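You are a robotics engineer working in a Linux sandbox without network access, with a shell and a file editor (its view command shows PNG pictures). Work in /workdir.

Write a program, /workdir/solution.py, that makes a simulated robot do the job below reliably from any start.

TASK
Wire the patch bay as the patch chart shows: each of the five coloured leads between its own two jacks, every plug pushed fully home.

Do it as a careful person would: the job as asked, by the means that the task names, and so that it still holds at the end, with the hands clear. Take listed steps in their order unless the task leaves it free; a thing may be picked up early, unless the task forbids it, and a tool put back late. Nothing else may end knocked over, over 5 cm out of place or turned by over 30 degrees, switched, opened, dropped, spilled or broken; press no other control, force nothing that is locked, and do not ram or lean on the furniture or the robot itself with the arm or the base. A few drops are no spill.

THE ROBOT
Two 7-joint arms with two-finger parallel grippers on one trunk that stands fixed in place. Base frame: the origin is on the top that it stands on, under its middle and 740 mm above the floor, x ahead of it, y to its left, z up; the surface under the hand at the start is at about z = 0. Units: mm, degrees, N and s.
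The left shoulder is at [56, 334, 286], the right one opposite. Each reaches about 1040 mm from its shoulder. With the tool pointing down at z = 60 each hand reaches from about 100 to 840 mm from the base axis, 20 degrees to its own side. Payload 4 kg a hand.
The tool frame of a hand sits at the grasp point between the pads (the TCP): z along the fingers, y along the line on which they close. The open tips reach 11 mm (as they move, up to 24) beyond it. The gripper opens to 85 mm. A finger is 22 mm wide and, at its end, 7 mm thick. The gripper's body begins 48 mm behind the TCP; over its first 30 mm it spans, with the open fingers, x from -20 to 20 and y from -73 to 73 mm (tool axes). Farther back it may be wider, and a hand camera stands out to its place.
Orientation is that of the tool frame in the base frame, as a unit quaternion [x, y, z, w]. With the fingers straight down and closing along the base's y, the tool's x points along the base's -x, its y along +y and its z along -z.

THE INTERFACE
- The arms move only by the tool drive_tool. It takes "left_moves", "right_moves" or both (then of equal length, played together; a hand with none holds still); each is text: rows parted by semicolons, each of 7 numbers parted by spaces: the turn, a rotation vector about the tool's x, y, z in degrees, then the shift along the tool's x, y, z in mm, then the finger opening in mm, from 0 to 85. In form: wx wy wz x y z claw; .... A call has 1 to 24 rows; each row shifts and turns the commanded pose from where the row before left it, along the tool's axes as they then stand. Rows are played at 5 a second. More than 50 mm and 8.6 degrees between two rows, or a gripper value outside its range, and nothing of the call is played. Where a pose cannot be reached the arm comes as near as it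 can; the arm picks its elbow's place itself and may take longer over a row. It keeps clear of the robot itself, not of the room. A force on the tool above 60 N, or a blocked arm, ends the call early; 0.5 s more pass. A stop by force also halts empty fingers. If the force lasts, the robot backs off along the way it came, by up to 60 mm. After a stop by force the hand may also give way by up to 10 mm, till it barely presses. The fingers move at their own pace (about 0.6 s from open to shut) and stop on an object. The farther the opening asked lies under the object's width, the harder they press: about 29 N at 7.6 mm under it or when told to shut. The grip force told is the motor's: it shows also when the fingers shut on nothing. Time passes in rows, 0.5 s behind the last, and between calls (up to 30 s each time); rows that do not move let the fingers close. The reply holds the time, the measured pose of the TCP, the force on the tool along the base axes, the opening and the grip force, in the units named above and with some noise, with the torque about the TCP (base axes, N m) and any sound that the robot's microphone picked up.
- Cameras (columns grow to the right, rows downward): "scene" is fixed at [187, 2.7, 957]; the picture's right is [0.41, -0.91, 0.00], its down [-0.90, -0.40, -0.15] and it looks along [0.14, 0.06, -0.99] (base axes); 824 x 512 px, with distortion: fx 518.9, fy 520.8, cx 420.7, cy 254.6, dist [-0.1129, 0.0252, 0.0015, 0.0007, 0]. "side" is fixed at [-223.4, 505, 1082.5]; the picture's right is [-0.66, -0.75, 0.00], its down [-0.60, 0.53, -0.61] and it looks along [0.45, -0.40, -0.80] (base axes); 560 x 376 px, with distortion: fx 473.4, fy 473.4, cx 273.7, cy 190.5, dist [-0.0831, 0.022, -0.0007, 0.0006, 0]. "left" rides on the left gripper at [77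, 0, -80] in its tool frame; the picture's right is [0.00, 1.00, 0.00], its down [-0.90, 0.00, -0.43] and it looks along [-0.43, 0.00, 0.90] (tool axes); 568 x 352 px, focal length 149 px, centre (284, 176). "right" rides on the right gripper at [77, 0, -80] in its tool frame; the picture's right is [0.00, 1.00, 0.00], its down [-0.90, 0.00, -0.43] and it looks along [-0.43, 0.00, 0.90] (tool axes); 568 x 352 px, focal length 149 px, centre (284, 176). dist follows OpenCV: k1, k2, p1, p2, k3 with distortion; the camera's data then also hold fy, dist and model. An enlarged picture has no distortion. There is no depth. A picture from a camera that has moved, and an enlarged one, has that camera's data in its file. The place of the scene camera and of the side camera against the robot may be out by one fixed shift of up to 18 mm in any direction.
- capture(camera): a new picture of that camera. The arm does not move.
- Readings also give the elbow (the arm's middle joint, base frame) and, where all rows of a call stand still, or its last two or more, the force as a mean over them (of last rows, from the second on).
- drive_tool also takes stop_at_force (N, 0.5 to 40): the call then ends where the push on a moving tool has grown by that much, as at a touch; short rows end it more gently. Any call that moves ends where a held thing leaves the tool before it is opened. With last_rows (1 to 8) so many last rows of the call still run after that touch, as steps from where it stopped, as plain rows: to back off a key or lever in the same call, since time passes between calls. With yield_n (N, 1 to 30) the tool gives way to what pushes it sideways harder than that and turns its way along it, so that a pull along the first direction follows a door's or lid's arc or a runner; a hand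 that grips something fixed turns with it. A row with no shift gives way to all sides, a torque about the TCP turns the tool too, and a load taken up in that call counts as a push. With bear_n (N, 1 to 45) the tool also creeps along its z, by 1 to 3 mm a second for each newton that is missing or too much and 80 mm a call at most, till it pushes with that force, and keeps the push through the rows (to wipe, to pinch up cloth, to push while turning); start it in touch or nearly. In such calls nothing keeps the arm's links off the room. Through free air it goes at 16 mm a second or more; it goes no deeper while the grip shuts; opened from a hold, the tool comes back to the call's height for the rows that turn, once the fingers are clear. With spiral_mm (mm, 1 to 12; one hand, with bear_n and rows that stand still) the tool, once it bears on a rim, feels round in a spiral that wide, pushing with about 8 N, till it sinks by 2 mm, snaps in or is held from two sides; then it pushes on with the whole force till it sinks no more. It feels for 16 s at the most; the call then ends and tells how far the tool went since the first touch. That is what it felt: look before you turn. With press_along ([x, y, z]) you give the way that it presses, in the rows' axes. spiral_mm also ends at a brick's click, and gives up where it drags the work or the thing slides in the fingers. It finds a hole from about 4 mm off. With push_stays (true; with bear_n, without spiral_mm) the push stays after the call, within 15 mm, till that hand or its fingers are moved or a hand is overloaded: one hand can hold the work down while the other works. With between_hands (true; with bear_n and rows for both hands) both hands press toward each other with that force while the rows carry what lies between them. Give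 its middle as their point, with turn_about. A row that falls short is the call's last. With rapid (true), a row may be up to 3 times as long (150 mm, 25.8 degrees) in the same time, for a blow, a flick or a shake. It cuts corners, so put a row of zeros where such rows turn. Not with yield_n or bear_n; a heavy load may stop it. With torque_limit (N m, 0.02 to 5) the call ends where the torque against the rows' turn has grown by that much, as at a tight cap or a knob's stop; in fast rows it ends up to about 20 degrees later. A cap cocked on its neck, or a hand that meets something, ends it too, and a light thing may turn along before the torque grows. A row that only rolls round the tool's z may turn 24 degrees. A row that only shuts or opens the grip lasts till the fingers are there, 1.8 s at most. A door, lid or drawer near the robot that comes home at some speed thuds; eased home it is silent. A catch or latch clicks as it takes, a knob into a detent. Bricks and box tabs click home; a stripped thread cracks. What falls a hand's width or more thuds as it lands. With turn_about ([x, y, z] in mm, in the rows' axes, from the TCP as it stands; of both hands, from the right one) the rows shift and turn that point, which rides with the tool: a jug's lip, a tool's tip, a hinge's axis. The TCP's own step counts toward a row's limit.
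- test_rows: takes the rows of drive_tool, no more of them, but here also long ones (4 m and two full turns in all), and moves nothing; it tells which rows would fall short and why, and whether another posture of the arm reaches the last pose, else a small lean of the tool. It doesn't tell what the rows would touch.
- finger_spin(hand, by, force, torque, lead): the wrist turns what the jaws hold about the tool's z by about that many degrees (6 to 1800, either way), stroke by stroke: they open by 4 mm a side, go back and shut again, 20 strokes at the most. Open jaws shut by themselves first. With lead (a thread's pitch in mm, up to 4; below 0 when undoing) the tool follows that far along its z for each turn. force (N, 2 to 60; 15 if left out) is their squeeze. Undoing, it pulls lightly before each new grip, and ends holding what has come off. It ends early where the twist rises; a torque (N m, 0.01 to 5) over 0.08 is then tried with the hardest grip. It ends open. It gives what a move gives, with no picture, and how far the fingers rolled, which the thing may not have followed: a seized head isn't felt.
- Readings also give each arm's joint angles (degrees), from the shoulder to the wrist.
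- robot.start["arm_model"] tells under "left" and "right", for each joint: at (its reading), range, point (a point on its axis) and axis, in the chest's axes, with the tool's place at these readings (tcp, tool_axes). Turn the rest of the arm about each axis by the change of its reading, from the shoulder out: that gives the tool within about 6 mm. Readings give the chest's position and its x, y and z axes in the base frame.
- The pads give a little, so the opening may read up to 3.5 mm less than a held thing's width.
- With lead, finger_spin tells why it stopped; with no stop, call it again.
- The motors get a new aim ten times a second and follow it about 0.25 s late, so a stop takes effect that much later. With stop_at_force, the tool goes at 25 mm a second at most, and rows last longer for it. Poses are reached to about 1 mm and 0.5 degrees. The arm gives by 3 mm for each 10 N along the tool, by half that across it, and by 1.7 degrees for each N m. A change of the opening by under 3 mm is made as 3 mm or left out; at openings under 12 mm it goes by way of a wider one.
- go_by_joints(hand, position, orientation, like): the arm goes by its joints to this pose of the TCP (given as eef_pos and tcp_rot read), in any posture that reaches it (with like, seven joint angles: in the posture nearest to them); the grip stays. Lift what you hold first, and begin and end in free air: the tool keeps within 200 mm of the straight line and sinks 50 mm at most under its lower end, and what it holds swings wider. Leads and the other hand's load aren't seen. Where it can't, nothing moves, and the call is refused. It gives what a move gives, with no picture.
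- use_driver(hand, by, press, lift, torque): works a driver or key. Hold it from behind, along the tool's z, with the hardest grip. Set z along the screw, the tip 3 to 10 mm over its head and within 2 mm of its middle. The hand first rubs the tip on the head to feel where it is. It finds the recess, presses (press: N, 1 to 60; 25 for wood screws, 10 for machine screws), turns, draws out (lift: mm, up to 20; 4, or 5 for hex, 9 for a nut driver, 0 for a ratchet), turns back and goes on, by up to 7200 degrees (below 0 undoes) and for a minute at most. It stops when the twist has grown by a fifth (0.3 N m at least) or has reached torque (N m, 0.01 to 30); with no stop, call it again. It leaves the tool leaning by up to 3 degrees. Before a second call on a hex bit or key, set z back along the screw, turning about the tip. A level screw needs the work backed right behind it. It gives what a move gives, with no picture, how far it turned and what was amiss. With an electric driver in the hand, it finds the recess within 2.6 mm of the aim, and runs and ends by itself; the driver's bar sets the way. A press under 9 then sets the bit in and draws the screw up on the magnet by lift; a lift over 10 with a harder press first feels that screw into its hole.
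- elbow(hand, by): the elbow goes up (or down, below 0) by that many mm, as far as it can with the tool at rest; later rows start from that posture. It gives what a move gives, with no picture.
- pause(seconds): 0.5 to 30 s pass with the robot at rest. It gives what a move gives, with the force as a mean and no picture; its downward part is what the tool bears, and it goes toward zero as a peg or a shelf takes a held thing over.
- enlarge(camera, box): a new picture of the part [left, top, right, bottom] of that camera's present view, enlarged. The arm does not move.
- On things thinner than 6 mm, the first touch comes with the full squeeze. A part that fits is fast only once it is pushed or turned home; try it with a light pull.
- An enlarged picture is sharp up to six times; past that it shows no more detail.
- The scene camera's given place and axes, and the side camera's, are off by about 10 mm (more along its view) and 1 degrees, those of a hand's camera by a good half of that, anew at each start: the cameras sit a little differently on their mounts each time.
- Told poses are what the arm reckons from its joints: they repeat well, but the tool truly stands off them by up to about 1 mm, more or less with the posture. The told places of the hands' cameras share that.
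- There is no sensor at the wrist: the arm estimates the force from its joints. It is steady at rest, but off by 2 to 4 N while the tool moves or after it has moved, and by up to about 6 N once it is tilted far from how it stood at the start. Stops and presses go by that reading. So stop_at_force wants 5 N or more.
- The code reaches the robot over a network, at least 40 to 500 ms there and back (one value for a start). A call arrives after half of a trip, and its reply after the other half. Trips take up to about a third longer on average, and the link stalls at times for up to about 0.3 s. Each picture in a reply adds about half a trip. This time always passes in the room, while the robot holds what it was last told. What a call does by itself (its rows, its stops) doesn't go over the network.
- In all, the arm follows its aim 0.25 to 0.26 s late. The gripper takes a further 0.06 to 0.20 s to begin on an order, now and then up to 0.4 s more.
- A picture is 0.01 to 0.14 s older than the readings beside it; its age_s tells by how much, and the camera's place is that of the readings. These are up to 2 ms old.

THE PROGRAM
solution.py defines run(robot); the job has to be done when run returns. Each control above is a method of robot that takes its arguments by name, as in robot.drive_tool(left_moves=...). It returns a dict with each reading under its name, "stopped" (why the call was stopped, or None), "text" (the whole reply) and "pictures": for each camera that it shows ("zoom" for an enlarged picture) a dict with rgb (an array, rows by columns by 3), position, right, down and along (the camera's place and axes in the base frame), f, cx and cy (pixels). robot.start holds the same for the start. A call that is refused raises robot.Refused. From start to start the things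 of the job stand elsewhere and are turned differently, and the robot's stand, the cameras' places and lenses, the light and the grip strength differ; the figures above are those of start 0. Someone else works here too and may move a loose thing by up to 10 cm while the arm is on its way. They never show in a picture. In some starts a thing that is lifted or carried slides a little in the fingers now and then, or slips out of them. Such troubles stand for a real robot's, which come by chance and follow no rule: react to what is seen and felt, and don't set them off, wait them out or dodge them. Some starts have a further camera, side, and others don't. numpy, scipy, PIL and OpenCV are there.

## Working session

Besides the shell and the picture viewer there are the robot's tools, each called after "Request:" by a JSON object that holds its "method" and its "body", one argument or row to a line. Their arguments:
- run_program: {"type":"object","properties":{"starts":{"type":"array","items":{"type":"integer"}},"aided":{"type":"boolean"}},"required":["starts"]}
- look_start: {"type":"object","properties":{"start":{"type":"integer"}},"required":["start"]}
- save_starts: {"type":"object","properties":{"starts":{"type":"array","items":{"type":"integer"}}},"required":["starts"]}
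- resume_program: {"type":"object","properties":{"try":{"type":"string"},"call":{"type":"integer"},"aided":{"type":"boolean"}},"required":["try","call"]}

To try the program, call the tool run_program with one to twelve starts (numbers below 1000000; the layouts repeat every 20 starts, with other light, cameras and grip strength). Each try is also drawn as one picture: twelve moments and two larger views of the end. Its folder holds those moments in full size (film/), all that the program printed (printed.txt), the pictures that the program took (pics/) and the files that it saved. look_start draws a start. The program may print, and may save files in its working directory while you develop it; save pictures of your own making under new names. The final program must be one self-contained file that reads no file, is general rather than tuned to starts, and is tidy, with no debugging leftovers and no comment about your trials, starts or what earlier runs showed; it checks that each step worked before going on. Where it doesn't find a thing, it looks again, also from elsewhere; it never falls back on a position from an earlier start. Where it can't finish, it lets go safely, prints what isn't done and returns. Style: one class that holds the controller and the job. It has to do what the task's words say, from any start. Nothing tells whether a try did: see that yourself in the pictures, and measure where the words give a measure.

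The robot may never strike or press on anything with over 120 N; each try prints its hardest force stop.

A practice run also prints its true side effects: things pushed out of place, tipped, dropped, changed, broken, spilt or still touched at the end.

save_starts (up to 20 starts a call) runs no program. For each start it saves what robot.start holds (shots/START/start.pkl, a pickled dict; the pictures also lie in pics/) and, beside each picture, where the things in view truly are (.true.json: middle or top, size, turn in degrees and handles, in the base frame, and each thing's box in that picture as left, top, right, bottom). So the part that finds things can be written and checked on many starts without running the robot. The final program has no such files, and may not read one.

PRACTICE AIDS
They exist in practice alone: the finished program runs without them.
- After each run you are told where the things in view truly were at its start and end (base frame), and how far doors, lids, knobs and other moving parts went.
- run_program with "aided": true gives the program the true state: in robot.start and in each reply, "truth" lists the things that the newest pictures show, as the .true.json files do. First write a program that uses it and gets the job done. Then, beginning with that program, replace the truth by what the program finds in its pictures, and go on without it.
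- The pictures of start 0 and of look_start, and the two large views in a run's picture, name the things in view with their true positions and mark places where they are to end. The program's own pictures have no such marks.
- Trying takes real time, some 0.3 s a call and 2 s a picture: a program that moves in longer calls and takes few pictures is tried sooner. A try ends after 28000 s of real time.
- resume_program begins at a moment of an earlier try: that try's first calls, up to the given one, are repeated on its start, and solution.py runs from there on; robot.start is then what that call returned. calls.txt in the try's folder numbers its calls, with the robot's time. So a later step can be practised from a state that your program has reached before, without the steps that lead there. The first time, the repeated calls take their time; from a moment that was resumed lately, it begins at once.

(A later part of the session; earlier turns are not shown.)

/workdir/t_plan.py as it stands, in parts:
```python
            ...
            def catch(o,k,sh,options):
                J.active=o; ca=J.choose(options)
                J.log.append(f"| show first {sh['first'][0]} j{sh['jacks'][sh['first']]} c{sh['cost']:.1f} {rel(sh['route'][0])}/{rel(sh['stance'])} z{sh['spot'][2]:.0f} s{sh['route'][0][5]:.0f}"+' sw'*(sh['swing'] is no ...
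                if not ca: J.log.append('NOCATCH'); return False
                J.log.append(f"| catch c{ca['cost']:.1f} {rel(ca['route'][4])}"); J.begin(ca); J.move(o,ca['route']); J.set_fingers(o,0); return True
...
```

```bash
cd /workdir; export OMP_NUM_THREADS=1 OPENBLAS_NUM_THREADS=1; (python t_plan.py 0 2 3 5 6 7 8 9 10 > v/p1.txt &  python t_plan.py 11 12 13 14 15 16 17 18 19 > v/p2.txt; wait); cat v/p1.txt v/p2.txt | sed 's/show first//; s/ s-45//' | cut -c1-150
```

```text
start 0
  green  l c0.6 a45 r0 h0 lift480 |  l j8 c1.3 150/20 z165 sw | catch c0.5 20 | in8 150 | in3 15  4s
  blue   r c0.9 a45 r0 h-92 lift480 |  r j7 c2.2 -90/133 z165 sw | catch c1.8 153 | in7 -90 | in2 150  3s
  white  l c4.3 a66 r6 h-108 lift480 |  l j1 c1.7 165/20 z245 sw | catch c1.1 20 | in1 165 | in11 30  4s
  red    l c1.2 a45 r0 h-90 lift280 |  l j0 c1.8 165/-34 z245 sw | catch c7.5 6 | in0 165 | in10 75 SETB2 6s
  yellow r c2.7 a55 r0 h-50 lift480 |  r j5 c1.8 15/160 z245 sw | catch c1.3 160 | in5 15 | in6 165  4s
start 2
  green  l c2.6 a55 r0 h-25 lift480 PARKFAIL PARKFAIL PARKFAIL |  l j8 c1.4 -135/36 z165 sw | catch c1.5 36 | in8 -135 | in3 45  4s
  blue   r c1.2 a55 r0 h-96 lift480 |  l j7 c3.3 36/-150 z251 sw | catch c1.3 -130 | in7 -135 | in2 75  3s
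  white  l c6.7 a90 r0 h-84 lift480 PARKFAIL PARKFAIL PARKFAIL |  l j11 c3.1 -135/64 z245 sw | catch c5.2 24 | NOIN | show first r j11 c0.9 45/-156 z2
  red    l c0.2 a45 r0 h-107 lift480 PARKFAIL |  l j10 c4.2 -150/64 z245 | catch c5.2 24 | in10 -150 | in0 75  3s
  yellow r c1.2 a45 r0 h-101 lift480 |  r j5 c1.4 15/-128 z245 sw | catch c0.9 -128 | in5 15 PARKFAIL | in6 -135  5s
start 3
  green  l c0.2 a45 r0 h-18 lift480 |  l j3 c1.3 135/13 z165 sw | catch c0.7 13 | in3 135 | in8 120  4s
  blue   r c1.0 a45 r0 h-107 lift480 |  l j7 c3.3 13/135 z251 sw | catch c1.1 135 | in7 135 | in2 75  3s
  white  l c0.8 a45 r0 h-91 lift480 |  l j1 c1.6 135/13 z245 sw | catch c0.8 13 | in1 135 | in11 30  6s
  red    l c0.7 a45 r0 h-91 lift280 |  l j0 c5.1 135/-42 z245 sw | catch c13.2 -2 | in0 135 | in10 75 SETB1 5s
  yellow r c2.4 a66 r0 h-100 lift420 FAILED ValueError('too many values to unpack (expected 1)')  9s
start 5
  green  l c1.7 a55 r0 h-1 lift480 PARKFAIL PARKFAIL PARKFAIL |  l j8 c1.2 -135/34 z165 sw | catch c1.4 34 | in8 -135 | in3 30  7s
  blue   r c1.0 a55 r0 h-100 lift480 |  l j7 c4.6 34/-150 z183 sw | catch c1.5 -130 | in7 -135 | in2 60  4s
  white  l c5.1 a90 r0 h-68 lift480 PARKFAIL PARKFAIL |  l j1 c3.6 -165/7 z165 s-10 | catch c1.4 27 | NOIN | show first r j11 c0.4 30/-158 z165 | catc
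  red    l c2.2 a66 r0 h-90 lift480 FAILED ValueError('too many values to unpack (expected 1)') PARKFAIL PARKFAIL PARKFAIL 2s
  yellow r c0.7 a45 r0 h-97 lift480 |  r j5 c1.5 45/-130 z165 sw | catch c0.4 -130 | in5 45 PARKFAIL | in6 -135  4s
start 6
  green  r c2.0 a66 r0 h10 lift480 |  r j3 c1.7 45/-119 z245 sw | catch c7.0 -119 | in3 45 | in8 -90  3s
  blue   l c0.8 a55 r0 h-88 lift480 |  l j7 c3.2 165/-9 z245 sw | catch c4.0 11 | in7 150 | in2 75 SETB1 4s
  white  r c1.9 a55 r0 h-67 lift480 |  r j11 c2.2 15/131 z165 s-10 sw | catch c1.7 151 | in11 15 | in1 150  3s
  red    l c0.7 a55 r0 h-103 lift420 |  l j0 c1.8 165/18 z245 | catch c6.7 -2 | in0 165 | in10 0  4s
  yellow r c2.3 a66 r0 h-74 lift480 |  r j5 c1.6 15/158 z245 sw | catch c1.7 158 | in5 15 | in6 165  3s
start 7
  green  l c1.2 a45 r0 h3 lift25 FAILED ValueError('too many values to unpack (expected 1)') PARKFAIL PARKFAIL PARKFAIL PARKFAIL PARKFAIL 8s
  blue   r c0.5 a45 r0 h-60 lift480 |  r j2 c2.2 75/-95 z165 sw | catch c2.1 -115 | in2 75 PARKFAIL | in7 -120  4s
  white  l c0.9 a55 r0 h-78 lift480 PARKFAIL PARKFAIL PARKFAIL PARKFAIL PARKFAIL |  l j1 c1.7 -165/15 z165 s-10 | catch c1.8 35 | in1 -165 | in11 30 M
  red    l c0.3 a45 r0 h-100 lift480 FAILED ValueError('too many values to unpack (expected 1)') PARKFAIL PARKFAIL PARKFAIL PARKFAIL PARKFAIL PARKFAIL
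  yellow r c1.1 a45 r0 h-100 lift480 |  r j5 c1.0 15/-122 z245 sw | catch c0.6 -122 | in5 15 PARKFAIL | in6 -120 SETB6 3s
start 8
  green  l c1.7 a55 r0 h4 lift420 PARKFAIL PARKFAIL PARKFAIL |  l j8 c1.2 -135/42 z165 sw | catch c1.4 42 | in8 -135 | in3 45  5s
  blue   r c1.5 a55 r0 h-96 lift480 FAILED AssertionError() |  l j2 c7.3 42/-180 z251 sw | catch c3.3 -140 | in2 -165 | NOIN PARKFAIL 3s
  white  l c2.6 a55 r0 h-77 lift420 PARKFAIL PARKFAIL |  l j1 c0.9 -165/14 z165 | catch c1.7 34 | in1 -165 | in11 30 MISS5  4s
  red    l c0.5 a55 r0 h-97 lift480 FAILED ValueError('too many values to unpack (expected 1)') PARKFAIL PARKFAIL PARKFAIL PARKFAIL 2s
  yellow r c3.0 a66 r0 h-63 lift480 |  r j5 c1.2 0/-123 z245 sw | catch c0.3 -123 | in5 0 PARKFAIL | in6 -120  3s
start 9
  green  l c0.6 a55 r0 h18 lift480 |  l j3 c1.3 150/20 z165 sw | catch c0.6 20 | in3 150 | in8 120  5s
  blue   r c1.6 a55 r0 h-74 lift480 |  l j2 c3.6 48/150 z251 sw | catch c0.4 150 | in2 150 | in7 105  3s
  white  r c1.5 a55 r0 h-120 lift480 |  r j11 c1.5 30/133 z165 sw | catch c1.1 133 | in11 30 | in1 135  3s
  red    l c0.8 a45 r0 h-106 lift480 |  l j0 c4.4 150/-34 z245 sw | catch c12.3 6 | in0 150 | in10 75  3s
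  yellow r c0.9 a55 r0 h-84 lift480 FAILED ValueError('too many values to unpack (expected 1)') |  r j6 c2.6 -90/133 z165 NOCATCH | show first r j6 c5
start 10
  green   FAILED TypeError("'NoneType' object is not subscriptable")  0s
  blue   r c0.7 a45 r0 h-88 lift480 |  r j7 c1.8 -90/128 z245 sw | catch c2.6 148 | in7 -90 | in2 150  4s
  white  l c2.8 a66 r0 h-98 lift480 |  l j1 c1.6 165/16 z245 sw | catch c0.7 16 | in1 165 | in11 15  3s
  red    l c1.2 a55 r0 h-92 lift360 |  l j0 c1.5 165/-39 z245 sw | catch c7.2 1 | in0 165 | in10 0  4s
  yellow r c2.5 a66 r0 h-91 lift480 |  r j5 c1.8 15/156 z165 sw | catch c2.2 156 | in5 15 | in6 165  3s
start 11
  green  l c2.8 a66 r0 h-11 lift420 PARKFAIL PARKFAIL PARKFAIL |  l j8 c1.3 -135/39 z165 sw | catch c1.4 39 | in8 -135 | in3 45  6s
  blue   r c1.0 a55 r0 h-79 lift480 |  l j7 c4.6 39/-150 z183 sw | catch c1.3 -130 | in7 -135 | in2 60  3s
  white  l c5.9 a90 r0 h-68 lift480 FAILED ValueError('too many values to unpack (expected 1)') PARKFAIL PARKFAIL PARKFAIL PARKFAIL PARKFAIL PARKFAIL 
  red    l c3.1 a66 r0 h-69 lift480 FAILED ValueError('too many values to unpack (expected 1)') PARKFAIL PARKFAIL PARKFAIL PARKFAIL 2s
  yellow r c1.5 a55 r0 h-87 lift480 |  r j5 c1.1 15/-99 z245 sw | catch c1.8 -99 | in5 15 PARKFAIL | in6 -105 SETB6 3s
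start 12
  green  l c0.6 a45 r0 h-12 lift480 |  l j3 c1.3 150/18 z165 sw | catch c0.6 18 | in3 150 | in8 120 MISS146  6s
  blue   r c1.0 a45 r0 h-114 lift480 |  l j7 c3.0 45/150 z251 sw | catch c0.7 150 | in7 150 | in2 75  3s
  white  r c1.4 a55 r0 h-98 lift420 |  r j11 c1.5 30/130 z165 sw | catch c0.4 130 | in11 30 | in1 135  4s
  red    l c0.5 a45 r0 h-82 lift480 |  l j0 c3.0 150/-38 z245 sw | catch c7.3 -58 | in0 150 | in10 -75  3s
  yellow r c2.3 a66 r0 h-86 lift480 FAILED ValueError('too many values to unpack (expected 1)')  2s
start 13
  green  l c2.2 a55 r0 h-10 lift480 PARKFAIL PARKFAIL PARKFAIL |  l j8 c1.2 -150/34 z165 sw | catch c1.4 34 | in8 -150 | in3 30  4s
  blue   r c1.6 a55 r0 h-110 lift480 FAILED AssertionError() |  l j2 c4.9 34/165 z183 sw | catch c2.9 -155 | in2 -165 | NOIN PARKFAIL 3s
  white  l c1.5 a55 r0 h-85 lift480 PARKFAIL PARKFAIL |  l j1 c1.4 -165/6 z165 s-10 | catch c1.6 26 | in1 -165 | in11 30  4s
  red    l c0.5 a55 r0 h-99 lift480 FAILED ValueError('too many values to unpack (expected 1)') PARKFAIL PARKFAIL PARKFAIL PARKFAIL 2s
  yellow r c1.1 a55 r0 h-117 lift480 |  r j5 c2.1 15/-132 z245 sw | catch c0.7 -132 | in5 15 PARKFAIL | in6 -135  4s
start 14
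  green  l c0.2 a45 r0 h-15 lift480 |  l j3 c1.2 150/14 z165 sw | catch c0.7 14 | in3 150 | in8 120  5s
  blue   r c1.2 a45 r0 h-94 lift480 |  l j7 c3.3 41/150 z251 sw | catch c0.9 150 | in7 135 | in2 75  4s
  white  l c0.7 a45 r0 h-86 lift420 |  l j1 c1.3 135/14 z245 sw | catch c0.8 14 | in1 135 | in11 30  7s
  red    l c0.7 a45 r0 h-94 lift280 |  l j0 c3.1 135/-41 z245 sw | catch c8.0 -41 | in0 135 | in10 -75  5s
  yellow r c1.0 a55 r0 h-94 lift480 FAILED ValueError('too many values to unpack (expected 1)')  2s
start 15
  green  l c1.3 a45 r0 h-8 lift420 |  l j8 c1.1 -150/28 z165 sw | catch c1.1 28 | in8 -150 | in3 30  5s
  blue   r c1.5 a55 r0 h-116 lift480 |  l j7 c2.9 28/-150 z251 sw | catch c1.7 -130 | in7 -135 | in2 75  3s
  white  l c1.5 a55 r0 h-118 lift480 |  l j1 c0.6 -165/28 z165 | catch c0.8 28 | in1 -165 | in11 30  4s
  red    l c0.6 a45 r0 h-94 lift480 FAILED ValueError('too many values to unpack (expected 1)')  9s
  yellow r c1.0 a55 r0 h-94 lift480 |  r j5 c1.5 60/-138 z165 sw | catch c0.3 -138 | in5 60 | in6 -135 SETB6 3s
start 16
  green  l c0.6 a55 r0 h-32 lift480 |  l j3 c1.3 150/18 z165 sw | catch c0.6 18 | in3 150 | in8 120  5s
  blue   r c1.0 a45 r0 h-128 lift480 |  l j7 c3.1 45/150 z251 sw | catch c0.7 150 | in7 150 | in2 75  3s
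  white  l c1.2 a55 r0 h-86 lift480 |  l j1 c1.4 150/18 z245 sw | catch c0.6 18 | in1 150 | in11 30  5s
  red    l c1.3 a55 r0 h-86 lift360 |  l j0 c3.0 150/-38 z245 sw | catch c9.0 -38 | in0 150 | in10 -120  5s
  yellow r c1.7 a55 r0 h-84 lift480 FAILED ValueError('too many values to unpack (expected 1)') |  r j6 c2.3 -90/130 z165 sw NOCATCH | show first r j6
start 17
  green  l c1.7 a55 r0 h12 lift480 |  l j3 c1.1 150/18 z165 sw | catch c0.6 18 | in3 150 | in8 105  4s
  blue   r c1.1 a45 r0 h-72 lift480 |  r j7 c2.7 -75/130 z245 sw | catch c4.0 150 | in7 -90 | in2 150  3s
  white  l c2.0 a55 r0 h-102 lift480 |  l j1 c1.2 165/18 z245 sw | catch c0.5 18 | in1 165 | in11 30  4s
  red    l c1.3 a55 r0 h-86 lift360 FAILED AssertionError() |  l j0 c2.7 165/-38 z165 sw | catch c13.9 2 | in0 165 | NOIN 8s
  yellow r c3.1 a66 r0 h-58 lift480 |  r j5 c1.8 15/158 z245 sw | catch c3.4 158 | in5 15 | in6 165 SETB3 3s
start 18
  green  l c0.2 a45 r0 h8 lift480 |  l j8 c1.2 165/36 z165 sw | catch c0.5 36 | in8 165 | in3 30  5s
  blue   r c1.1 a45 r0 h-102 lift480 |  r j7 c2.5 -75/148 z165 sw NOCATCH | show first r j7 c3.8 -75/176 z165 s-45 sw NOCATCH | show first l j7 c5.3 8
  white  r c0.5 a45 r0 h-94 lift480 |  r j11 c1.7 45/148 z245 sw | catch c1.3 148 | in11 45 | in1 150  3s
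  red    l c1.7 a55 r0 h-86 lift360 |  l j0 c2.3 -180/8 z245 sw | catch c5.6 8 | in0 -180 | in10 75 SETB2 6s
  yellow r c0.5 a45 r0 h-80 lift480 |  r j5 c2.0 45/148 z165 sw | catch c1.1 148 | in5 45 | in6 165  3s
start 19
  green  l c0.6 a55 r0 h2 lift480 |  l j3 c1.2 150/20 z165 sw | catch c0.6 20 | in3 150 | in8 120 MISS136  4s
  blue   r c0.9 a45 r0 h-96 lift360 |  r j2 c4.0 0/160 z245 | catch c2.1 -180 | in2 0 MISS196 | in7 150  3s
  white  l c1.8 a45 r0 h-90 lift480 |  l j1 c1.4 150/20 z245 sw | catch c0.7 20 | in1 150 | in11 30  5s
  red    l c0.8 a45 r0 h-90 lift480 |  l j0 c3.0 150/-34 z245 sw | catch c8.2 -54 | in0 150 | in10 -75 SETB1 7s
  yellow r c1.5 a45 r0 h-110 lift480 |  r j5 c1.6 30/160 z245 sw | catch c3.1 160 | in5 30 | in6 165  3s
```

```bash
cd /workdir; ls; wc -l src/*; cat build.sh; cat src/a_head.py
```

```text
base.py
bays.pkl
build.sh
ch.py
col.py
det.pkl
dev.py
ed.py
exp1.py
exp2.py
exp3.py
exp4.py
exp5.py
feas.py
kin.py
mont.py
off1.py
pairs.pkl
pics
runs
shots
shp.py
solution.py
src
src_onehand
start0
t_c2.py
t_cal.py
t_cal2.py
t_cal3.py
t_col.py
t_d1.py
t_dbg.py
t_det.py
t_det2.py
t_find.py
t_ft.py
t_h3.py
t_hold.py
t_hold2.py
t_insp.py
t_jack.py
t_lay.py
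t_pair.py
t_plan.py
t_set.py
t_shape.py
tile.py
tr.py
v
vis1.py
x1.py
x2.py
x3.py
   306 src/a_head.py
   261 src/b_arm.py
    77 src/c_move.py
   278 src/d_see.py
   292 src/e_plugs.py
   164 src/f_plan.py
   373 src/g_job.py
   134 src/z_dev.py
    27 src/z_test1.py
  1912 total
#!/bin/sh
cat src/[a-y]_*.py src/z_dev.py $1 > solution.py && python -c "import solution"
"""Wire a patch bay as its chart shows.

One hand lifts a lead by a plug and the other catches that plug's twin as it
hangs. Both hold them at a slant, stand them upright and push them into their
jacks in turn. The hand cameras find the bay, the chart and the plugs, and every
move is tried on a model of the arms and the desk before it is made.

Lengths are in mm. A "stance" is a pose of the tool as six numbers: x, y, z,
heading (the side that the camera is on), lean (about that heading) and slant
(of the fingers toward that heading), the angles in degrees.
"""
from itertools import compress, product

import cv2
import numpy as np
from scipy.optimize import least_squares, linear_sum_assignment
from scipy.spatial.transform import Rotation

HANDS = ("left", "right")
UP = np.array([0.0, 0.0, 1.0])
TOOL_DOWN = np.diag([1.0, -1.0, -1.0])
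CAMERA_AT = np.array([77.0, 0.0, -80.0])

# The bay, in its own frame: origin in the middle of its top, y toward the outputs.
BAY_HALF = np.array([137.0, 67.0])
BAY_TOP = 53.0
MAP_STEP = 0.5
JACKS = np.array([[39.0 * (col - 2.5), 24.0 * row, 0.0] for row in (1, -1) for col in range(6)])

# The chart, in its own frame: origin in the middle of its front foot, y toward its back.
CHART_LEAN = np.radians(26.5)
CHART_HALF_WIDTH, CHART_DEPTH, CHART_TOP = 210.0, 193.0, 265.0
CHART_PANEL_AT, CHART_PANEL_HALF = 197.0, np.array([127.0, 68.0])
CHART_DOTS = JACKS[:, :2] * 1.025

# A plug, along its axis from the middle of its barrel.
BARREL_RADIUS, PIN_RADIUS = 7.0, 3.175
BOOT_END, BARREL_HALF, PIN_TIP = -28.0, 18.0, 48.0
PIN_LENGTH = PIN_TIP - BARREL_HALF
HANG = np.array([64.0, 0.0, 293.0])         # from a hanging plug to the tool that holds its twin upright
HANG_PER_TILT = np.array([-0.2, 0.0, 0.62])  # what each degree of that twin's tilt adds to it


def plug_outline():
    """Points of a plug's outline: along its axis, across, off toward its rim, weight and slope of each.

    Rows of the first kind lie on its sides, the others on the far half or the near half of a rim.
    """
    profile = [*((t, BARREL_RADIUS, 1.0, 0.0) for t in np.linspace(-16, 16, 9)),
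               *((t, PIN_RADIUS, 0.8, 0.0) for t in (21, 25, 29, 33, 37, 41, 43, 45)),
               *((t, 3.3 + 0.16 * (t + 26), 0.5, 0.16) for t in (-26, -23.5, -21)),
               (46.7, 2.75, 1.5, -0.9), (47.4, 2.1, 1.5, -1.1)]
    sides = [(t, s * r, 0.0, weight, s * slope) for s in (-1, 1) for t, r, weight, slope in profile]
    outer, near = ([(t, s * u, np.sqrt(r * r - u * u), weight, 0.0) for s in (-1, 1) for t, r, u, weight in rims] for rims in (
        ((18, 7, 4.3, 1), (18, 7, 5.6, 1), (-18, 6.6, 5.4, 1), (48, 1.5, 0.3, 1.5), (48, 1.5, 0.9, 1.5)),
        ((18, 7, 0.8, 1), (18, 7, 2.3, 1), (-18, 4.6, 0.8, 1), (-18, 4.6, 2.6, 1), (-28, 3, 0.5, 1.5), (-28, 3, 1.5, 1.5))))
    return np.array(sides + outer + near), np.repeat([0, 1, 2], [len(sides), len(outer), len(near)])


OUTLINE, OUTLINE_KIND = plug_outline()

# Colours as log(R/G) and log(B/G), counted from those of the bay's grey top.
HUES = {"green": (-0.66, -0.52), "blue": (-0.38, 0.58), "white": (0.01, -0.04),
        "red": (0.95, -0.1), "yellow": (0.2, -1.1)}

PAD_HALF, PAD_END = 11.0, 23.5
AHEAD = 5.0         # how far the middle of a held barrel is ahead of the pads' contact
GAP = 23.0          # finger opening round a plug
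WIDE_GAP = 40.0     # finger opening round a hanging plug
SAFE_Z = 260.0      # tool height for travel, over the cords of the finished leads
WAIT_AWAY = 150.0   # how far from the jack of its twin a held plug waits its turn
HOVER = 82.0        # a held pin's height over the bay while it is lined up

# Angles between the fingers and a plug, each with a cost; from 90 on it has to be caught anew for its jack.
GRASP_ANGLES = ((45.0, 0.0), (55.0, 0.4), (35.0, 0.8), (66.0, 1.5), (90.0, 5.0), (110.0, 5.5), (135.0, 6.0))
# Where a pin feels for a jack's mouth, toward the camera and sideways, after each fresh look.
SEARCHES = ([(0, 0), (-3, 0), (3, 0)], [(0, 0), (-5.5, 0), (0, 3), (0, -3), (5.5, 0)],
            [(0, 0), (-3, 2.5), (-3, -2.5), (3, 2.5), (3, -2.5)])


def mirrored(balls, axis):
    balls = np.array(balls, float)
    other = balls.copy()
    other[:, axis] *= -1
    return np.vstack([balls, other])


# The hand as balls (x, y, z, radius) in the tool frame, the fingers' ends first.
HAND_BALLS = np.vstack([
    mirrored(mirrored([[6.5, 14.5, 19, 4.5], [6, 15.5, 9, 6], [6, 16.5, -3, 7], [6, 17.5, -14, 7]], 0), 1),
    mirrored(mirrored([[6, 30.5, -24, 9], [11, 18, -26, 10], [6, 43, -42, 11], [6, 55, -64, 13],
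                       [10, 16, -48, 12], [6, 40, -76, 13]], 0), 1),
    mirrored([[-43, 8, -86, 16], [-43, 8, -112, 16], [60, 28, -135, 29]], 1),
    [[79, 0, -94, 26], [52, 0, -112, 18], [55, 0, -150, 30], [0, 0, -105, 43], [0, 0, -140, 45],
     [0, 0, -180, 45], [0, 0, -220, 48], [0, 0, -265, 56], [0, 0, -310, 58]]])
FINGER_BALLS = 16


def other_than(hand):
    return HANDS[hand == "left"]


def unit(v):
    return v / np.linalg.norm(v, axis=-1, keepdims=True)


def level(heading):
    """The level unit vector of a heading."""
    angle = np.radians(heading)
    return np.stack([np.cos(angle), np.sin(angle), np.zeros_like(angle)], -1)


def heading_of(v):
    return np.degrees(np.arctan2(v[..., 1], v[..., 0]))


def wrap(angle):
    return (angle + 180.0) % 360.0 - 180.0


def turned(heading):
    """The axes, as columns, of a level frame with this heading."""
    x = level(np.asarray(heading, float))
    return np.stack([x, np.cross(UP, x), np.broadcast_to(UP, x.shape)], -1)


def axes_of(stance):
    angles = np.asarray(stance, float)[..., 3:] * [1, 1, -1]
    matrix = Rotation.from_euler("ZXY", angles.reshape(-1, 3), degrees=True).as_matrix()
    return matrix.reshape(angles.shape + (3,)) @ TOOL_DOWN


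def stance_of(place, axes):
    turn = axes @ TOOL_DOWN
    angles = [np.arctan2(-turn[..., 0, 1], turn[..., 1, 1]), np.arcsin(np.clip(turn[..., 2, 1], -1, 1)),
              np.arctan2(turn[..., 2, 0], turn[..., 2, 2])]
    return np.concatenate([place, np.degrees(np.stack(angles, -1))], -1)


def stance_with(point, place, heading, slant, lean=0.0):
    """The stance that puts a point of the tool frame at a place."""
    stance = np.r_[0.0, 0.0, 0.0, heading, lean, slant]
    stance[:3] = place - axes_of(stance) @ point
    return stance


def shifted(stance, shift):
    return stance + np.r_[shift, 0.0, 0.0, 0.0]


def raised(stance, height):
    return shifted(stance, UP * max(height - stance[2], 0.0))


def backed(stance, far):
    """A stance drawn back as nearly upward as the plane of the pads allows."""
    closing = axes_of(stance)[:, 1]
    return shifted(stance, far * unit(UP - closing[2] * closing))


def drawn_back(stance, far):
    """A stance drawn back along the fingers."""
    return shifted(stance, -far * axes_of(stance)[:, 2])


def side_steps(stance, sweep):
    """Two stances for a pair of pictures, to the left and right of one."""
    return [shifted(stance, axes_of(stance)[:, 1] * sweep * side) for side in (-0.5, 0.5)]


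def in_rows(stances, step=45.0, turn=7.5):
    """Cuts the straight ways between stances into steps that fit a row each."""
    rows = [stances[0]]
    for a, b in zip(stances, stances[1:]):
        count = max(np.linalg.norm(b[:3] - a[:3]) / step, np.linalg.norm(b[3:] - a[3:]) / turn)
        if count > 1e-6:
            rows.extend(np.linspace(a, b, int(np.ceil(count)) + 1)[1:])
    return np.array(rows)


def to_segment(points, a, b):
    along = np.clip((points - a) @ (b - a) / ((b - a) @ (b - a)), 0.0, 1.0)
    return np.linalg.norm(points - a - along[..., None] * (b - a), axis=-1)


def project(picture, points):
    ray = points - picture["position"]
    depth = np.maximum(ray @ picture["along"], 1.0)
    x, y = ray @ picture["right"] / depth, ray @ picture["down"] / depth
    if "dist" in picture:
        r2 = np.minimum(x * x + y * y, 1.5)
        gain = 1 + picture["dist"][0] * r2 + picture["dist"][1] * r2 * r2
        x, y = x * gain, y * gain
    return np.stack([picture["cx"] + picture["f"] * x,
                     picture["cy"] + picture.get("fy", picture["f"]) * y], -1)


def ray_of(picture, pixel):
    x, y = (np.asarray(pixel) - [picture["cx"], picture["cy"]]).T / picture["f"]
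    return unit(picture["along"] + np.multiply.outer(x, picture["right"]) + np.multiply.outer(y, picture["down"]))


def sample(picture, image, points, how=cv2.INTER_LINEAR):
    """An image's values where the points lie in it; 0 outside it."""
    pixels = project(picture, points).astype(np.float32)
    values = cv2.remap(image, pixels.reshape(-1, *pixels.shape[-2:]), None, how)
    return values.reshape(points.shape[:-1] + image.shape[2:])


def grid(half, step):
    """Points of the plane z = 0 round its origin, as rows by columns by 3."""
    x, y = np.meshgrid(*(np.arange(-round(h / step), round(h / step) + 1) * step for h in half))
    return np.stack([x, y, np.zeros_like(x)], -1)


def log_grey(picture):
    return np.log(picture["rgb"].astype(np.float32).mean(2) + 8)


def log_hue(rgb, cast=(0.0, 0.0)):
    """log(R/G) and log(B/G) less a camera's cast, and the log of the brightest channel."""
    log = np.log(rgb.astype(np.float32) + 8)
    return log[..., 0] - log[..., 1] - cast[0], log[..., 2] - log[..., 1] - cast[1], log.max(-1)


def hold_way(hold):
    """The way that the pin points in the tool frame.

    A hold is the barrel's place there, the pin's angle from the fingers and its skew toward one pad.
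    """
    angle, skew = np.radians(hold[..., 3]), np.radians(hold[..., 4])
    return np.stack([np.sin(angle) * np.cos(skew), np.sin(skew), np.cos(angle) * np.cos(skew)], -1)


def held_point(hold, along=0.0):
    """A point of a held plug's axis in the tool frame."""
    return hold[..., :3] + along * hold_way(hold)


def hold_for(angle, depth=6.0):
    """The hold with the plug at this angle and its axis this deep in the pads."""
    way = hold_way(np.array([0.0, 0.0, 0.0, angle, 0.0]))
    down = np.array([-way[2], 0.0, way[0]])
    line = (abs(down[0]) * PAD_HALF + down[2] * PAD_END - depth) * down + np.outer(np.arange(-40, 40, 0.1), way)
    on_pad = line[(np.abs(line[:, 0]) <= PAD_HALF) & (line[:, 2] <= PAD_END)]
    return np.r_[on_pad.mean(0) + AHEAD * way, angle, 0.0]


CATCH_HOLD = hold_for(45.0, 9.0)


def firm(hold):
    """Whether a hold has the pin pointing well ahead and enough of the barrel between the pads to push it."""
    barrel = held_point(hold, np.arange(-BARREL_HALF, BARREL_HALF)[:, None])
    between = (np.abs(barrel[:, 0]) <= PAD_HALF) & (barrel[:, 2] <= PAD_END)
    lowest = np.max(np.array([[PAD_HALF, 0, PAD_END], [-PAD_HALF, 0, PAD_END]]) @ hold_way(hold))
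    return 20 < hold[3] < 76 and between.sum() >= 4 and held_point(hold, BARREL_HALF) @ hold_way(hold) > lowest + 4


def fine_detail(grey, blur):
    """What is left of a top view without its shading and glare; 0 where it shows nothing."""
    seen = cv2.erode((grey > 0).astype(np.float32), np.ones((5, 5)))
    smooth = cv2.GaussianBlur(grey * seen, (0, 0), blur) / (cv2.GaussianBlur(seen, (0, 0), blur) + 1e-6)
    return np.tanh((grey - smooth) / 0.25) * seen


def pin_way(plugs):
    """The way that the pin points, for plugs given as x, y, z, heading and rise."""
    rise = np.radians(plugs[..., 4:5])
    return level(plugs[..., 3]) * np.cos(rise) + UP * np.sin(rise)


def plug_points(plugs, along):
    """Points of the plugs' axes, this far from the middle of the barrel toward the pin."""
    return plugs[..., None, :3] + pin_way(plugs)[..., None, :] * np.array(along, float)[:, None]


def ramp(x, low, high):
    return np.clip((x - low) / (high - low), 0.0, 1.0)


class PatchBayJob:
    """The controller and the job."""

    def __init__(self, robot):
        self.robot = robot
        self.readings = robot.start
        self.random = np.random.default_rng(0)
        chest, axes = np.array(robot.start["chest position"]), np.array(robot.start["chest axes"])
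        self.models = {hand: self.arm_model(robot.start["arm_model"][hand], chest, axes) for hand in HANDS}
        self.openings = dict.fromkeys(HANDS, 85.0)
        self.parked = set()
        self.heard = set()      # "snap" and "pop": a plug went home, or left it
        self.active = None      # the hand at work
        self.casts = {}         # hand: its camera's colour cast
        self.print_map = None   # the fine detail of the bay's top
        self.mounts = {}        # hand: how its camera truly sits against its told place
        self.bay = None         # x, y, heading
        self.chart = None       # x, y, heading
        self.wiring = {}        # colour: its two jacks
        self.seated = {}        # jack: colour
        self.proud = {}         # jack: how far the plug in it is from home
        self.desk = []          # points known to lie on the desk
        self.setbacks = []      # stances in which a grasp or an insertion failed
        self.loose = {colour: [] for colour in HUES}         # colour: its loose plugs as last seen
```

```bash
cd /workdir; cat src/b_arm.py src/c_move.py
```

```text
    # ------------------------------------------------------------ arm model

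    @staticmethod
    def arm_model(told, chest, axes):
        spins = unit(np.array(told["axis"]) @ axes)
        return {"at": np.radians(told["at"]), "range": np.radians(told["range"]),
                "points": chest + np.array(told["point"]) @ axes, "spins": spins,
                "skews": np.array([np.cross(np.eye(3), spin) for spin in spins]),
                "tcp": chest + np.array(told["tcp"]) @ axes,
                "axes": Rotation.from_matrix((np.array(told["tool_axes"]) @ axes).T).as_matrix()}

    def forward(self, hand, joints):
        """Tool place and axes, joint places and joint axes for a batch of postures."""
        model = self.models[hand]
        turn, shift = np.tile(np.eye(3), (len(joints), 1, 1)), np.zeros((len(joints), 3))
        points, spins = [], []
        for angle, point, spin, skew in zip((joints - model["at"]).T, model["points"], model["spins"], model["skews"]):
            points.append(turn @ point + shift)
            spins.append(turn @ spin)
            angle = angle[:, None, None]
            turn = turn @ (np.eye(3) + np.sin(angle) * skew + (1 - np.cos(angle)) * (skew @ skew))
            shift = points[-1] - turn @ point
        return turn @ model["tcp"] + shift, turn @ model["axes"], np.stack(points, 1), np.stack(spins, 1)

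    def step_toward(self, hand, joints, stances):
        """One least-squares step of a batch of postures, as the arm takes it, and how far off they were."""
        place, axes, points, spins = self.forward(hand, joints)
        twist = Rotation.from_matrix(axes_of(stances) @ axes.transpose(0, 2, 1)).as_rotvec()
        error = np.hstack([(stances[:, :3] - place) / 1000, twist])
        motion = np.concatenate([np.cross(spins, place[:, None] - points) / 1000, spins], 2)
        low, high = self.models[hand]["range"].T
        free = np.ones(joints.shape)
        for _ in range(2):
            weighted = motion * free[..., None]
            system = motion.transpose(0, 2, 1) @ weighted + 1e-4 * np.eye(6)
            change = np.clip((weighted @ np.linalg.solve(system, error[..., None]))[..., 0], -0.5, 0.5)
            free[(joints + change < low) | (joints + change > high)] = 1e-4
        return np.clip(joints + change, low, high), np.linalg.norm(error * [1000, 1000, 1000, 200, 200, 200], axis=1)

    def posture(self, hand):
        return np.radians(self.readings[hand + "_joint angles"])

    def tool(self, hand):
        axes = Rotation.from_quat(self.readings[hand + "_tcp_rot"]).as_matrix()
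        return np.array(self.readings[hand + "_eef_pos"], float), axes

    def stance(self, hand, near=0.0):
        """The hand's stance, with its heading within half a turn of the one given."""
        stance = stance_of(*self.tool(hand))
        stance[3] = near + wrap(stance[3] - near)
        return stance

    # ------------------------------------------------------------ clearances

    def on_bay(self, points):
        return np.r_[self.bay[:2], BAY_TOP] + points @ turned(self.bay[2]).T

    def in_bay(self, points):
        return (points - np.r_[self.bay[:2], BAY_TOP]) @ turned(self.bay[2])

    def room_distance(self, points):
        """How far points are from the bay, its plugs, the chart and the wall behind the chart."""
        local = self.in_bay(points)
        out = np.concatenate([np.abs(local[..., :2]) - BAY_HALF, local[..., 2:]], -1)
        distance = np.linalg.norm(np.maximum(out, 0), axis=-1) + np.minimum(out.max(-1), 0)
        over = np.maximum(local[..., 2] - (BARREL_HALF - BOOT_END), 0) ** 2
        for jack in self.seated:
            aside = (local[..., 0] - JACKS[jack, 0]) ** 2 + (local[..., 1] - JACKS[jack, 1]) ** 2
            distance = np.minimum(distance, np.sqrt(aside + over) - BARREL_RADIUS)
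        return np.minimum(distance, self.chart_distance(points) - 8)

    def chart_distance(self, points):
        """How far points are from the chart and from the wall behind it."""
        x, y, z = np.moveaxis((points - np.r_[self.chart[:2], 0]) @ turned(self.chart[2]), -1, 0)
        ahead = z * np.sin(CHART_LEAN) - y * np.cos(CHART_LEAN)
        chart = np.maximum(np.maximum(np.abs(x) - CHART_HALF_WIDTH, z - CHART_TOP), ahead)
        return np.minimum(chart, CHART_DEPTH - y)

    def body_distance(self, hand, points):
        """How far points are from the mast, the arms' feet and the other arm, unless that is yet to be parked."""
        other = other_than(hand)
        rods = [([-100, 0, 80], [45, 0, 80], 42), ([0, 0, 0], [0, 0, 60], 48), ([0, 0, 100], [-200, 0, 950], 30)]
        for model in self.models.values():
            rods.append((model["points"][1] * [1, 1, 0], model["points"][1], 55))
        if other != self.active:
            tool, _, joints, _ = self.forward(other, self.posture(other)[None])
            chain = [*joints[0, [1, 3, 5]], tool[0]]
            rods += [(a, b, 75) for a, b in zip(chain, chain[1:])]
        return np.min([to_segment(points, np.array(a, float), np.array(b, float)) - r for a, b, r in rods], 0)

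    def hand_clearance(self, hand, places, axes):
        """The least room round the hand in each pose; the fingers' ends may touch the desk."""
        points = places[..., None, :] + HAND_BALLS[:, :3] @ np.swapaxes(axes, -1, -2)
        distance = self.room_distance(points)
        rest = points[..., FINGER_BALLS:, :]
        distance[..., FINGER_BALLS:] = np.min(
            [distance[..., FINGER_BALLS:], rest[..., 2], self.body_distance(hand, rest)], 0)
        return (distance - HAND_BALLS[:, 3]).min(-1)

    def loops(self):
        """For each finished lead, the ends of a line round which its cord is apt to be."""
        return [self.on_bay(JACKS[jacks] + 95 * UP) for jacks in self.wiring.values() if set(jacks) <= set(self.seated)]

    def loop_cost(self, stances):
        """How deep the hand's body is among the cords of the finished leads, in each stance."""
        points = stances[:, None, :3] + HAND_BALLS[-12:, :3] @ axes_of(stances).transpose(0, 2, 1)
        aparts = [(to_segment(points, *loop) - HAND_BALLS[-12:, 3]).min(1) for loop in self.loops()]
        return sum((0.8 * ramp(apart, 70, -30) for apart in aparts), np.zeros(len(stances)))

    def setback_cost(self, stances):
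        """How often something has failed near each stance, counting double where the hand was turned alike."""
        cost = np.zeros(len(stances))
        for failed in self.setbacks:
            alike = np.linalg.norm(wrap(stances[:, 3:] - failed[3:]), axis=1) < 25
            cost += ramp(np.linalg.norm(stances[:, :3] - failed[:3], axis=1), 45, 30) * (1 + alike)
        return cost

    def arm_clearance(self, hand, joints):
        """The least room round the elbow and forearm in each posture."""
        points = self.forward(hand, joints)[2]
        points = np.stack([(points[:, 1] + 2 * points[:, 3]) / 3, points[:, 3],
                           (points[:, 3] + points[:, 4]) / 2, points[:, 4], points[:, 5]], 1)
        distance = np.min([self.room_distance(points), self.body_distance(hand, points), points[..., 2]], 0)
        return distance.min(1) - 58

    # ------------------------------------------------------------ planning

    def follow(self, hand, joints, routes):
        """Plays routes on the model from these postures: each one's strain, inf where it fails, and last posture."""
        limits = self.models[hand]["range"]
        length = max(map(len, routes))
        routes = np.array([np.vstack([route, np.tile(route[-1], (length - len(route), 1))]) for route in routes])
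        joints, strain = joints.copy(), np.zeros(len(routes))
        tightest = min(self.arm_clearance(hand, self.posture(hand)[None])[0] - 3, 0)
        for row in range(length):
            live = np.flatnonzero(np.isfinite(strain))
            if not len(live):
                break
            now = joints[live]
            for _ in range(3):
                now, error = self.step_toward(hand, now, routes[live, row])
            slack = np.degrees(np.minimum(now - limits[:, 0], limits[:, 1] - now))
            room = self.arm_clearance(hand, now)
            jump = np.degrees(np.abs(now - joints[live]).max(1))
            cost = (ramp(slack.min(1), 12, 0) + 2 * ramp(slack[:, [3, 5]].min(1), 8, 0) + 2 * ramp(room, 30, 0)
                    + ramp(np.degrees(now[:, 3]), 40, 15) + ramp(jump, 14, 30))
            cost[(error > 1.5) | (room < tightest) | (jump > 30)] = np.inf
            joints[live], strain[live] = now, np.maximum(strain[live], cost)
        return strain, joints

    def postures_for(self, hand, stances):
        """For each stance, elbow-up postures with the elbow swung differently; NaN where there is none."""
        foot = self.models[hand]["points"][1]
        wrists = stances[:, :3] - 310 * axes_of(stances)[..., 2] - foot
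        spin = self.models[hand]["spins"][0, 2]
        found = []
        for swing in (0, -35, 35, -70, 70):
            joints = np.tile(np.radians([0.0, 30, swing, 95, 0, 60, 0]), (len(stances), 1))
            place, _, points, _ = self.forward(hand, joints[:1])
            joints[:, 0] = np.radians(wrap(spin * (heading_of(wrists) - heading_of(points[0, 5] - foot))))
            place, axes, _, spins = self.forward(hand, joints)
            want = axes_of(stances)[..., 0]
            joints[:, 6] = np.clip(np.arctan2(np.sum(np.cross(axes[..., 0], want) * spins[:, 6], 1),
                                              np.sum(axes[..., 0] * want, 1)), -3.0, 3.0)
            for _ in range(14):
                joints, error = self.step_toward(hand, joints, stances)
            joints[error > 0.5] = np.nan
            found.append(joints)
        return np.stack(found, 1)

    def swing_is_clear(self, hand, start, end):
        """Whether the arm stays clear, and near the straight line, while its joints go from start to end.

        A hand that holds a lead has to keep pointing down, or the cord would fall over it.
        """
        joints = np.linspace(start, end, 25)
        places, axes, _, _ = self.forward(hand, joints)
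        return (places[:, 2].min() > min(places[0, 2], places[-1, 2]) - 25
                and to_segment(places, places[0], places[-1] + 0.01).max() < 180
                and (axes[:, 2, 2].max() < -0.3 or not self.holds_plug(hand))
                and self.hand_clearance(hand, places, axes).min() > 0 and self.arm_clearance(hand, joints).min() > 0)

    def reachable(self, hand, stances):
        """Which of these stances the arm can take with room for its hand, forearm and elbow."""
        if not len(stances):
            return np.zeros(0, bool)
        distinct, places = np.unique(stances, axis=0, return_inverse=True)
        postures = self.postures_for(hand, distinct)
        room = self.arm_clearance(hand, np.nan_to_num(postures).reshape(-1, 7)).reshape(len(distinct), -1)
        free = self.hand_clearance(hand, distinct[:, :3], axes_of(distinct)) >= 0
        return (free & np.any((room > 0) & np.isfinite(postures[..., 0]), 1))[places.ravel()]

    def choose(self, options):
        """The cheapest option that its arm can play, with its "lead_in" and "swing" filled in; or None.

        An option has a hand, a cost and a route of stances. The hand rises, comes over the route's
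        beginning, either in a straight line or by a swing of its joints, and sinks to it. Stances
        for "later" have to be within reach from the route's end once the other arm has made room.
        """
        options = sorted(options, key=lambda option: option["cost"])
        for first in range(0, min(len(options), 200), 40):
            ranked = [plan for hand in HANDS for plan in self.ways_into(
                hand, [option for option in options[first:first + 40] if option["hand"] == hand])]
            for plan in sorted(ranked, key=lambda plan: plan["cost"]):
                hand = plan["hand"]
                if plan["swing"] is None or self.swing_is_clear(hand, self.risen_posture(hand), plan["swing"]):
                    return plan
        return None

    def playable(self, hand, options):
        """The cheapest option whose route the hand can play from where it is; or None."""
        options = sorted(options, key=lambda option: option["cost"])
        for first in range(0, min(len(options), 200), 40):
            clear = [option for option in options[first:first + 40] if self.route_clearance(hand, option["route"]) >= 0]
            if clear:
                routes = [in_rows([self.stance(hand, option["route"][0][3]), *option["route"]]) for option in clear]
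                costs, _ = self.follow(hand, np.tile(self.posture(hand), (len(clear), 1)), routes)
                if np.isfinite(costs).any():
                    return clear[np.argmin(costs + [option["cost"] for option in clear])]
        return None

    def ways_into(self, hand, options):
        """A plan for each way in which the arm can come to an option's route and play it."""
        options = [option for option in options if self.route_clearance(hand, option["route"]) >= 0]
        if not options:
            return []
        here, posture = self.stance(hand), self.posture(hand)
        tightest = min(self.route_clearance(hand, [here]) - 3, 0)
        tops = np.array([raised(option["route"][0], SAFE_Z) for option in options])
        trials = []
        for option, top, postures in zip(options, tops, self.postures_for(hand, tops)):
            for laps in (-360, 0, 360):
                start = np.r_[here[:3], top[3] + wrap(here[3] - top[3]) + laps, here[4:]]
                lead_in = [start, raised(start, SAFE_Z), top]
                if abs(start[3] - top[3]) < 300 and self.route_clearance(hand, lead_in) >= tightest:
                    trials.append((dict(option, lead_in=lead_in, swing=None), posture, len(in_rows(lead_in)) / 50))
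            trials += [(dict(option, lead_in=[top], swing=joints), joints, 0.4 + np.abs(joints - posture).max() / 4)
                       for joints in postures if np.isfinite(joints).all()]
        if not trials:
            return []
        strains, ends = self.follow(hand, np.array([joints for _, joints, _ in trials]),
                                    [in_rows([*plan["lead_in"], *plan["route"]]) for plan, _, _ in trials])
        if "later" in options[0]:
            active, self.active = self.active, other_than(hand)
            strains += self.follow(hand, ends, [in_rows([plan["route"][-1], *plan["later"]]) for plan, _, _ in trials])[0]
            self.active = active
        return [dict(plan, cost=plan["cost"] + effort + strain)
                for (plan, _, effort), strain in zip(trials, strains) if np.isfinite(strain)]

    def risen_posture(self, hand):
        joints = self.posture(hand)[None]
        here = self.stance(hand)
        for stance in in_rows([here, raised(here, SAFE_Z)]):
            for _ in range(2):
                joints, _ = self.step_toward(hand, joints, stance[None])
        return joints[0]

    def route_clearance(self, hand, route):
        rows = in_rows(route)
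        return self.hand_clearance(hand, rows[:, :3], axes_of(rows)).min()

    # ------------------------------------------------------------ motion

    def ask(self, control, **arguments):
        """Calls one of the robot's controls and notes what its microphone picked up."""
        reply = getattr(self.robot, control)(**arguments)
        self.heard.update(sound for sound in ("snap", "pop") if sound in reply["text"])
        return reply

    def row_texts(self, hand, stances, step=45.0, turn=7.5):
        """The rows that take the hand from where it is through the stances."""
        rows = in_rows([self.stance(hand, stances[0][3]), *stances], step, turn)
        axes = axes_of(rows)
        back = axes[:-1].transpose(0, 2, 1)
        turns = Rotation.from_matrix(back @ axes[1:]).as_rotvec(degrees=True) if len(rows) > 1 else []
        shifts = (back @ np.diff(rows[:, :3], axis=0)[..., None])[..., 0]
        return [" ".join(f"{x:.3f}" for x in (*w, *s, self.openings[hand])) for w, s in zip(turns, shifts)]

    def drive(self, hand, rows, **guard):
        """Plays rows; False if the robot stopped them early."""
        for first in range(0, len(rows), 24):
            self.readings = self.ask("drive_tool", **{hand + "_moves": ";".join(rows[first:first + 24])}, **guard)
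            if self.readings["stopped"]:
                return False
        return True

    def move(self, hand, stances, step=45.0, turn=7.5, **guard):
        """Goes through the stances; False if the hand did not arrive."""
        if not self.drive(hand, self.row_texts(hand, stances, step, turn), **guard):
            return False
        miss = self.stance(hand, stances[-1][3]) - stances[-1]
        return np.linalg.norm(miss[:3]) < 5 and np.linalg.norm(miss[3:]) < 3

    def play(self, hand, routes, costs, **how):
        """Goes along the cheapest of these routes that the arm can play; False if it can't, or did not arrive."""
        way = self.playable(hand, [{"route": route, "cost": cost} for route, cost in zip(routes, costs)])
        return bool(way) and self.move(hand, way["route"], **how)

    def set_fingers(self, hand, opening):
        self.openings[hand] = opening
        self.drive(hand, [f"0 0 0 0 0 0 {opening}"] * 2)

    def begin(self, plan):
        """Brings the hand to the first stance of a chosen plan."""
        hand, lead_in = plan["hand"], plan["lead_in"]
        self.parked.discard(hand)
        if plan["swing"] is not None:
            self.move(hand, [raised(self.stance(hand), SAFE_Z)])
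            try:
                self.readings = self.ask(
                    "go_by_joints", hand=hand, position=lead_in[0][:3].tolist(), like=np.degrees(plan["swing"]).tolist(),
                    orientation=Rotation.from_matrix(axes_of(lead_in[0])).as_quat().tolist())
            except self.robot.Refused:
                return False
        return self.move(hand, [*lead_in, plan["route"][0]])

    def park(self, hand):
        """Draws a hand up beside its own shoulder, on the side away from the other arm."""
        if hand in self.parked:
            return
        side = 1 if hand == "left" else -1
        foot = self.models[hand]["points"][1] * [1, 1, 0]
        heading = self.stance(hand)[3]
        options = []
        for bearing in side * np.arange(-15.0, 91.0, 15.0):
            for turn in (0, -60, 60, -120, 120, 180):
                stance = np.r_[foot + 260 * level(bearing) + 400 * UP, heading + turn, 0, 0]
                if self.route_clearance(hand, [stance]) > 40:
                    options.append({"hand": hand, "route": [stance], "cost": abs(bearing - 75 * side) / 20})
        plan = self.choose(options)
        if plan and self.begin(plan):
            self.parked.add(hand)

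    def take_turn(self, hand):
        """Clears the other arm out of this one's way."""
        self.active = other_than(hand)
        self.park(self.active)
        self.active = hand
```

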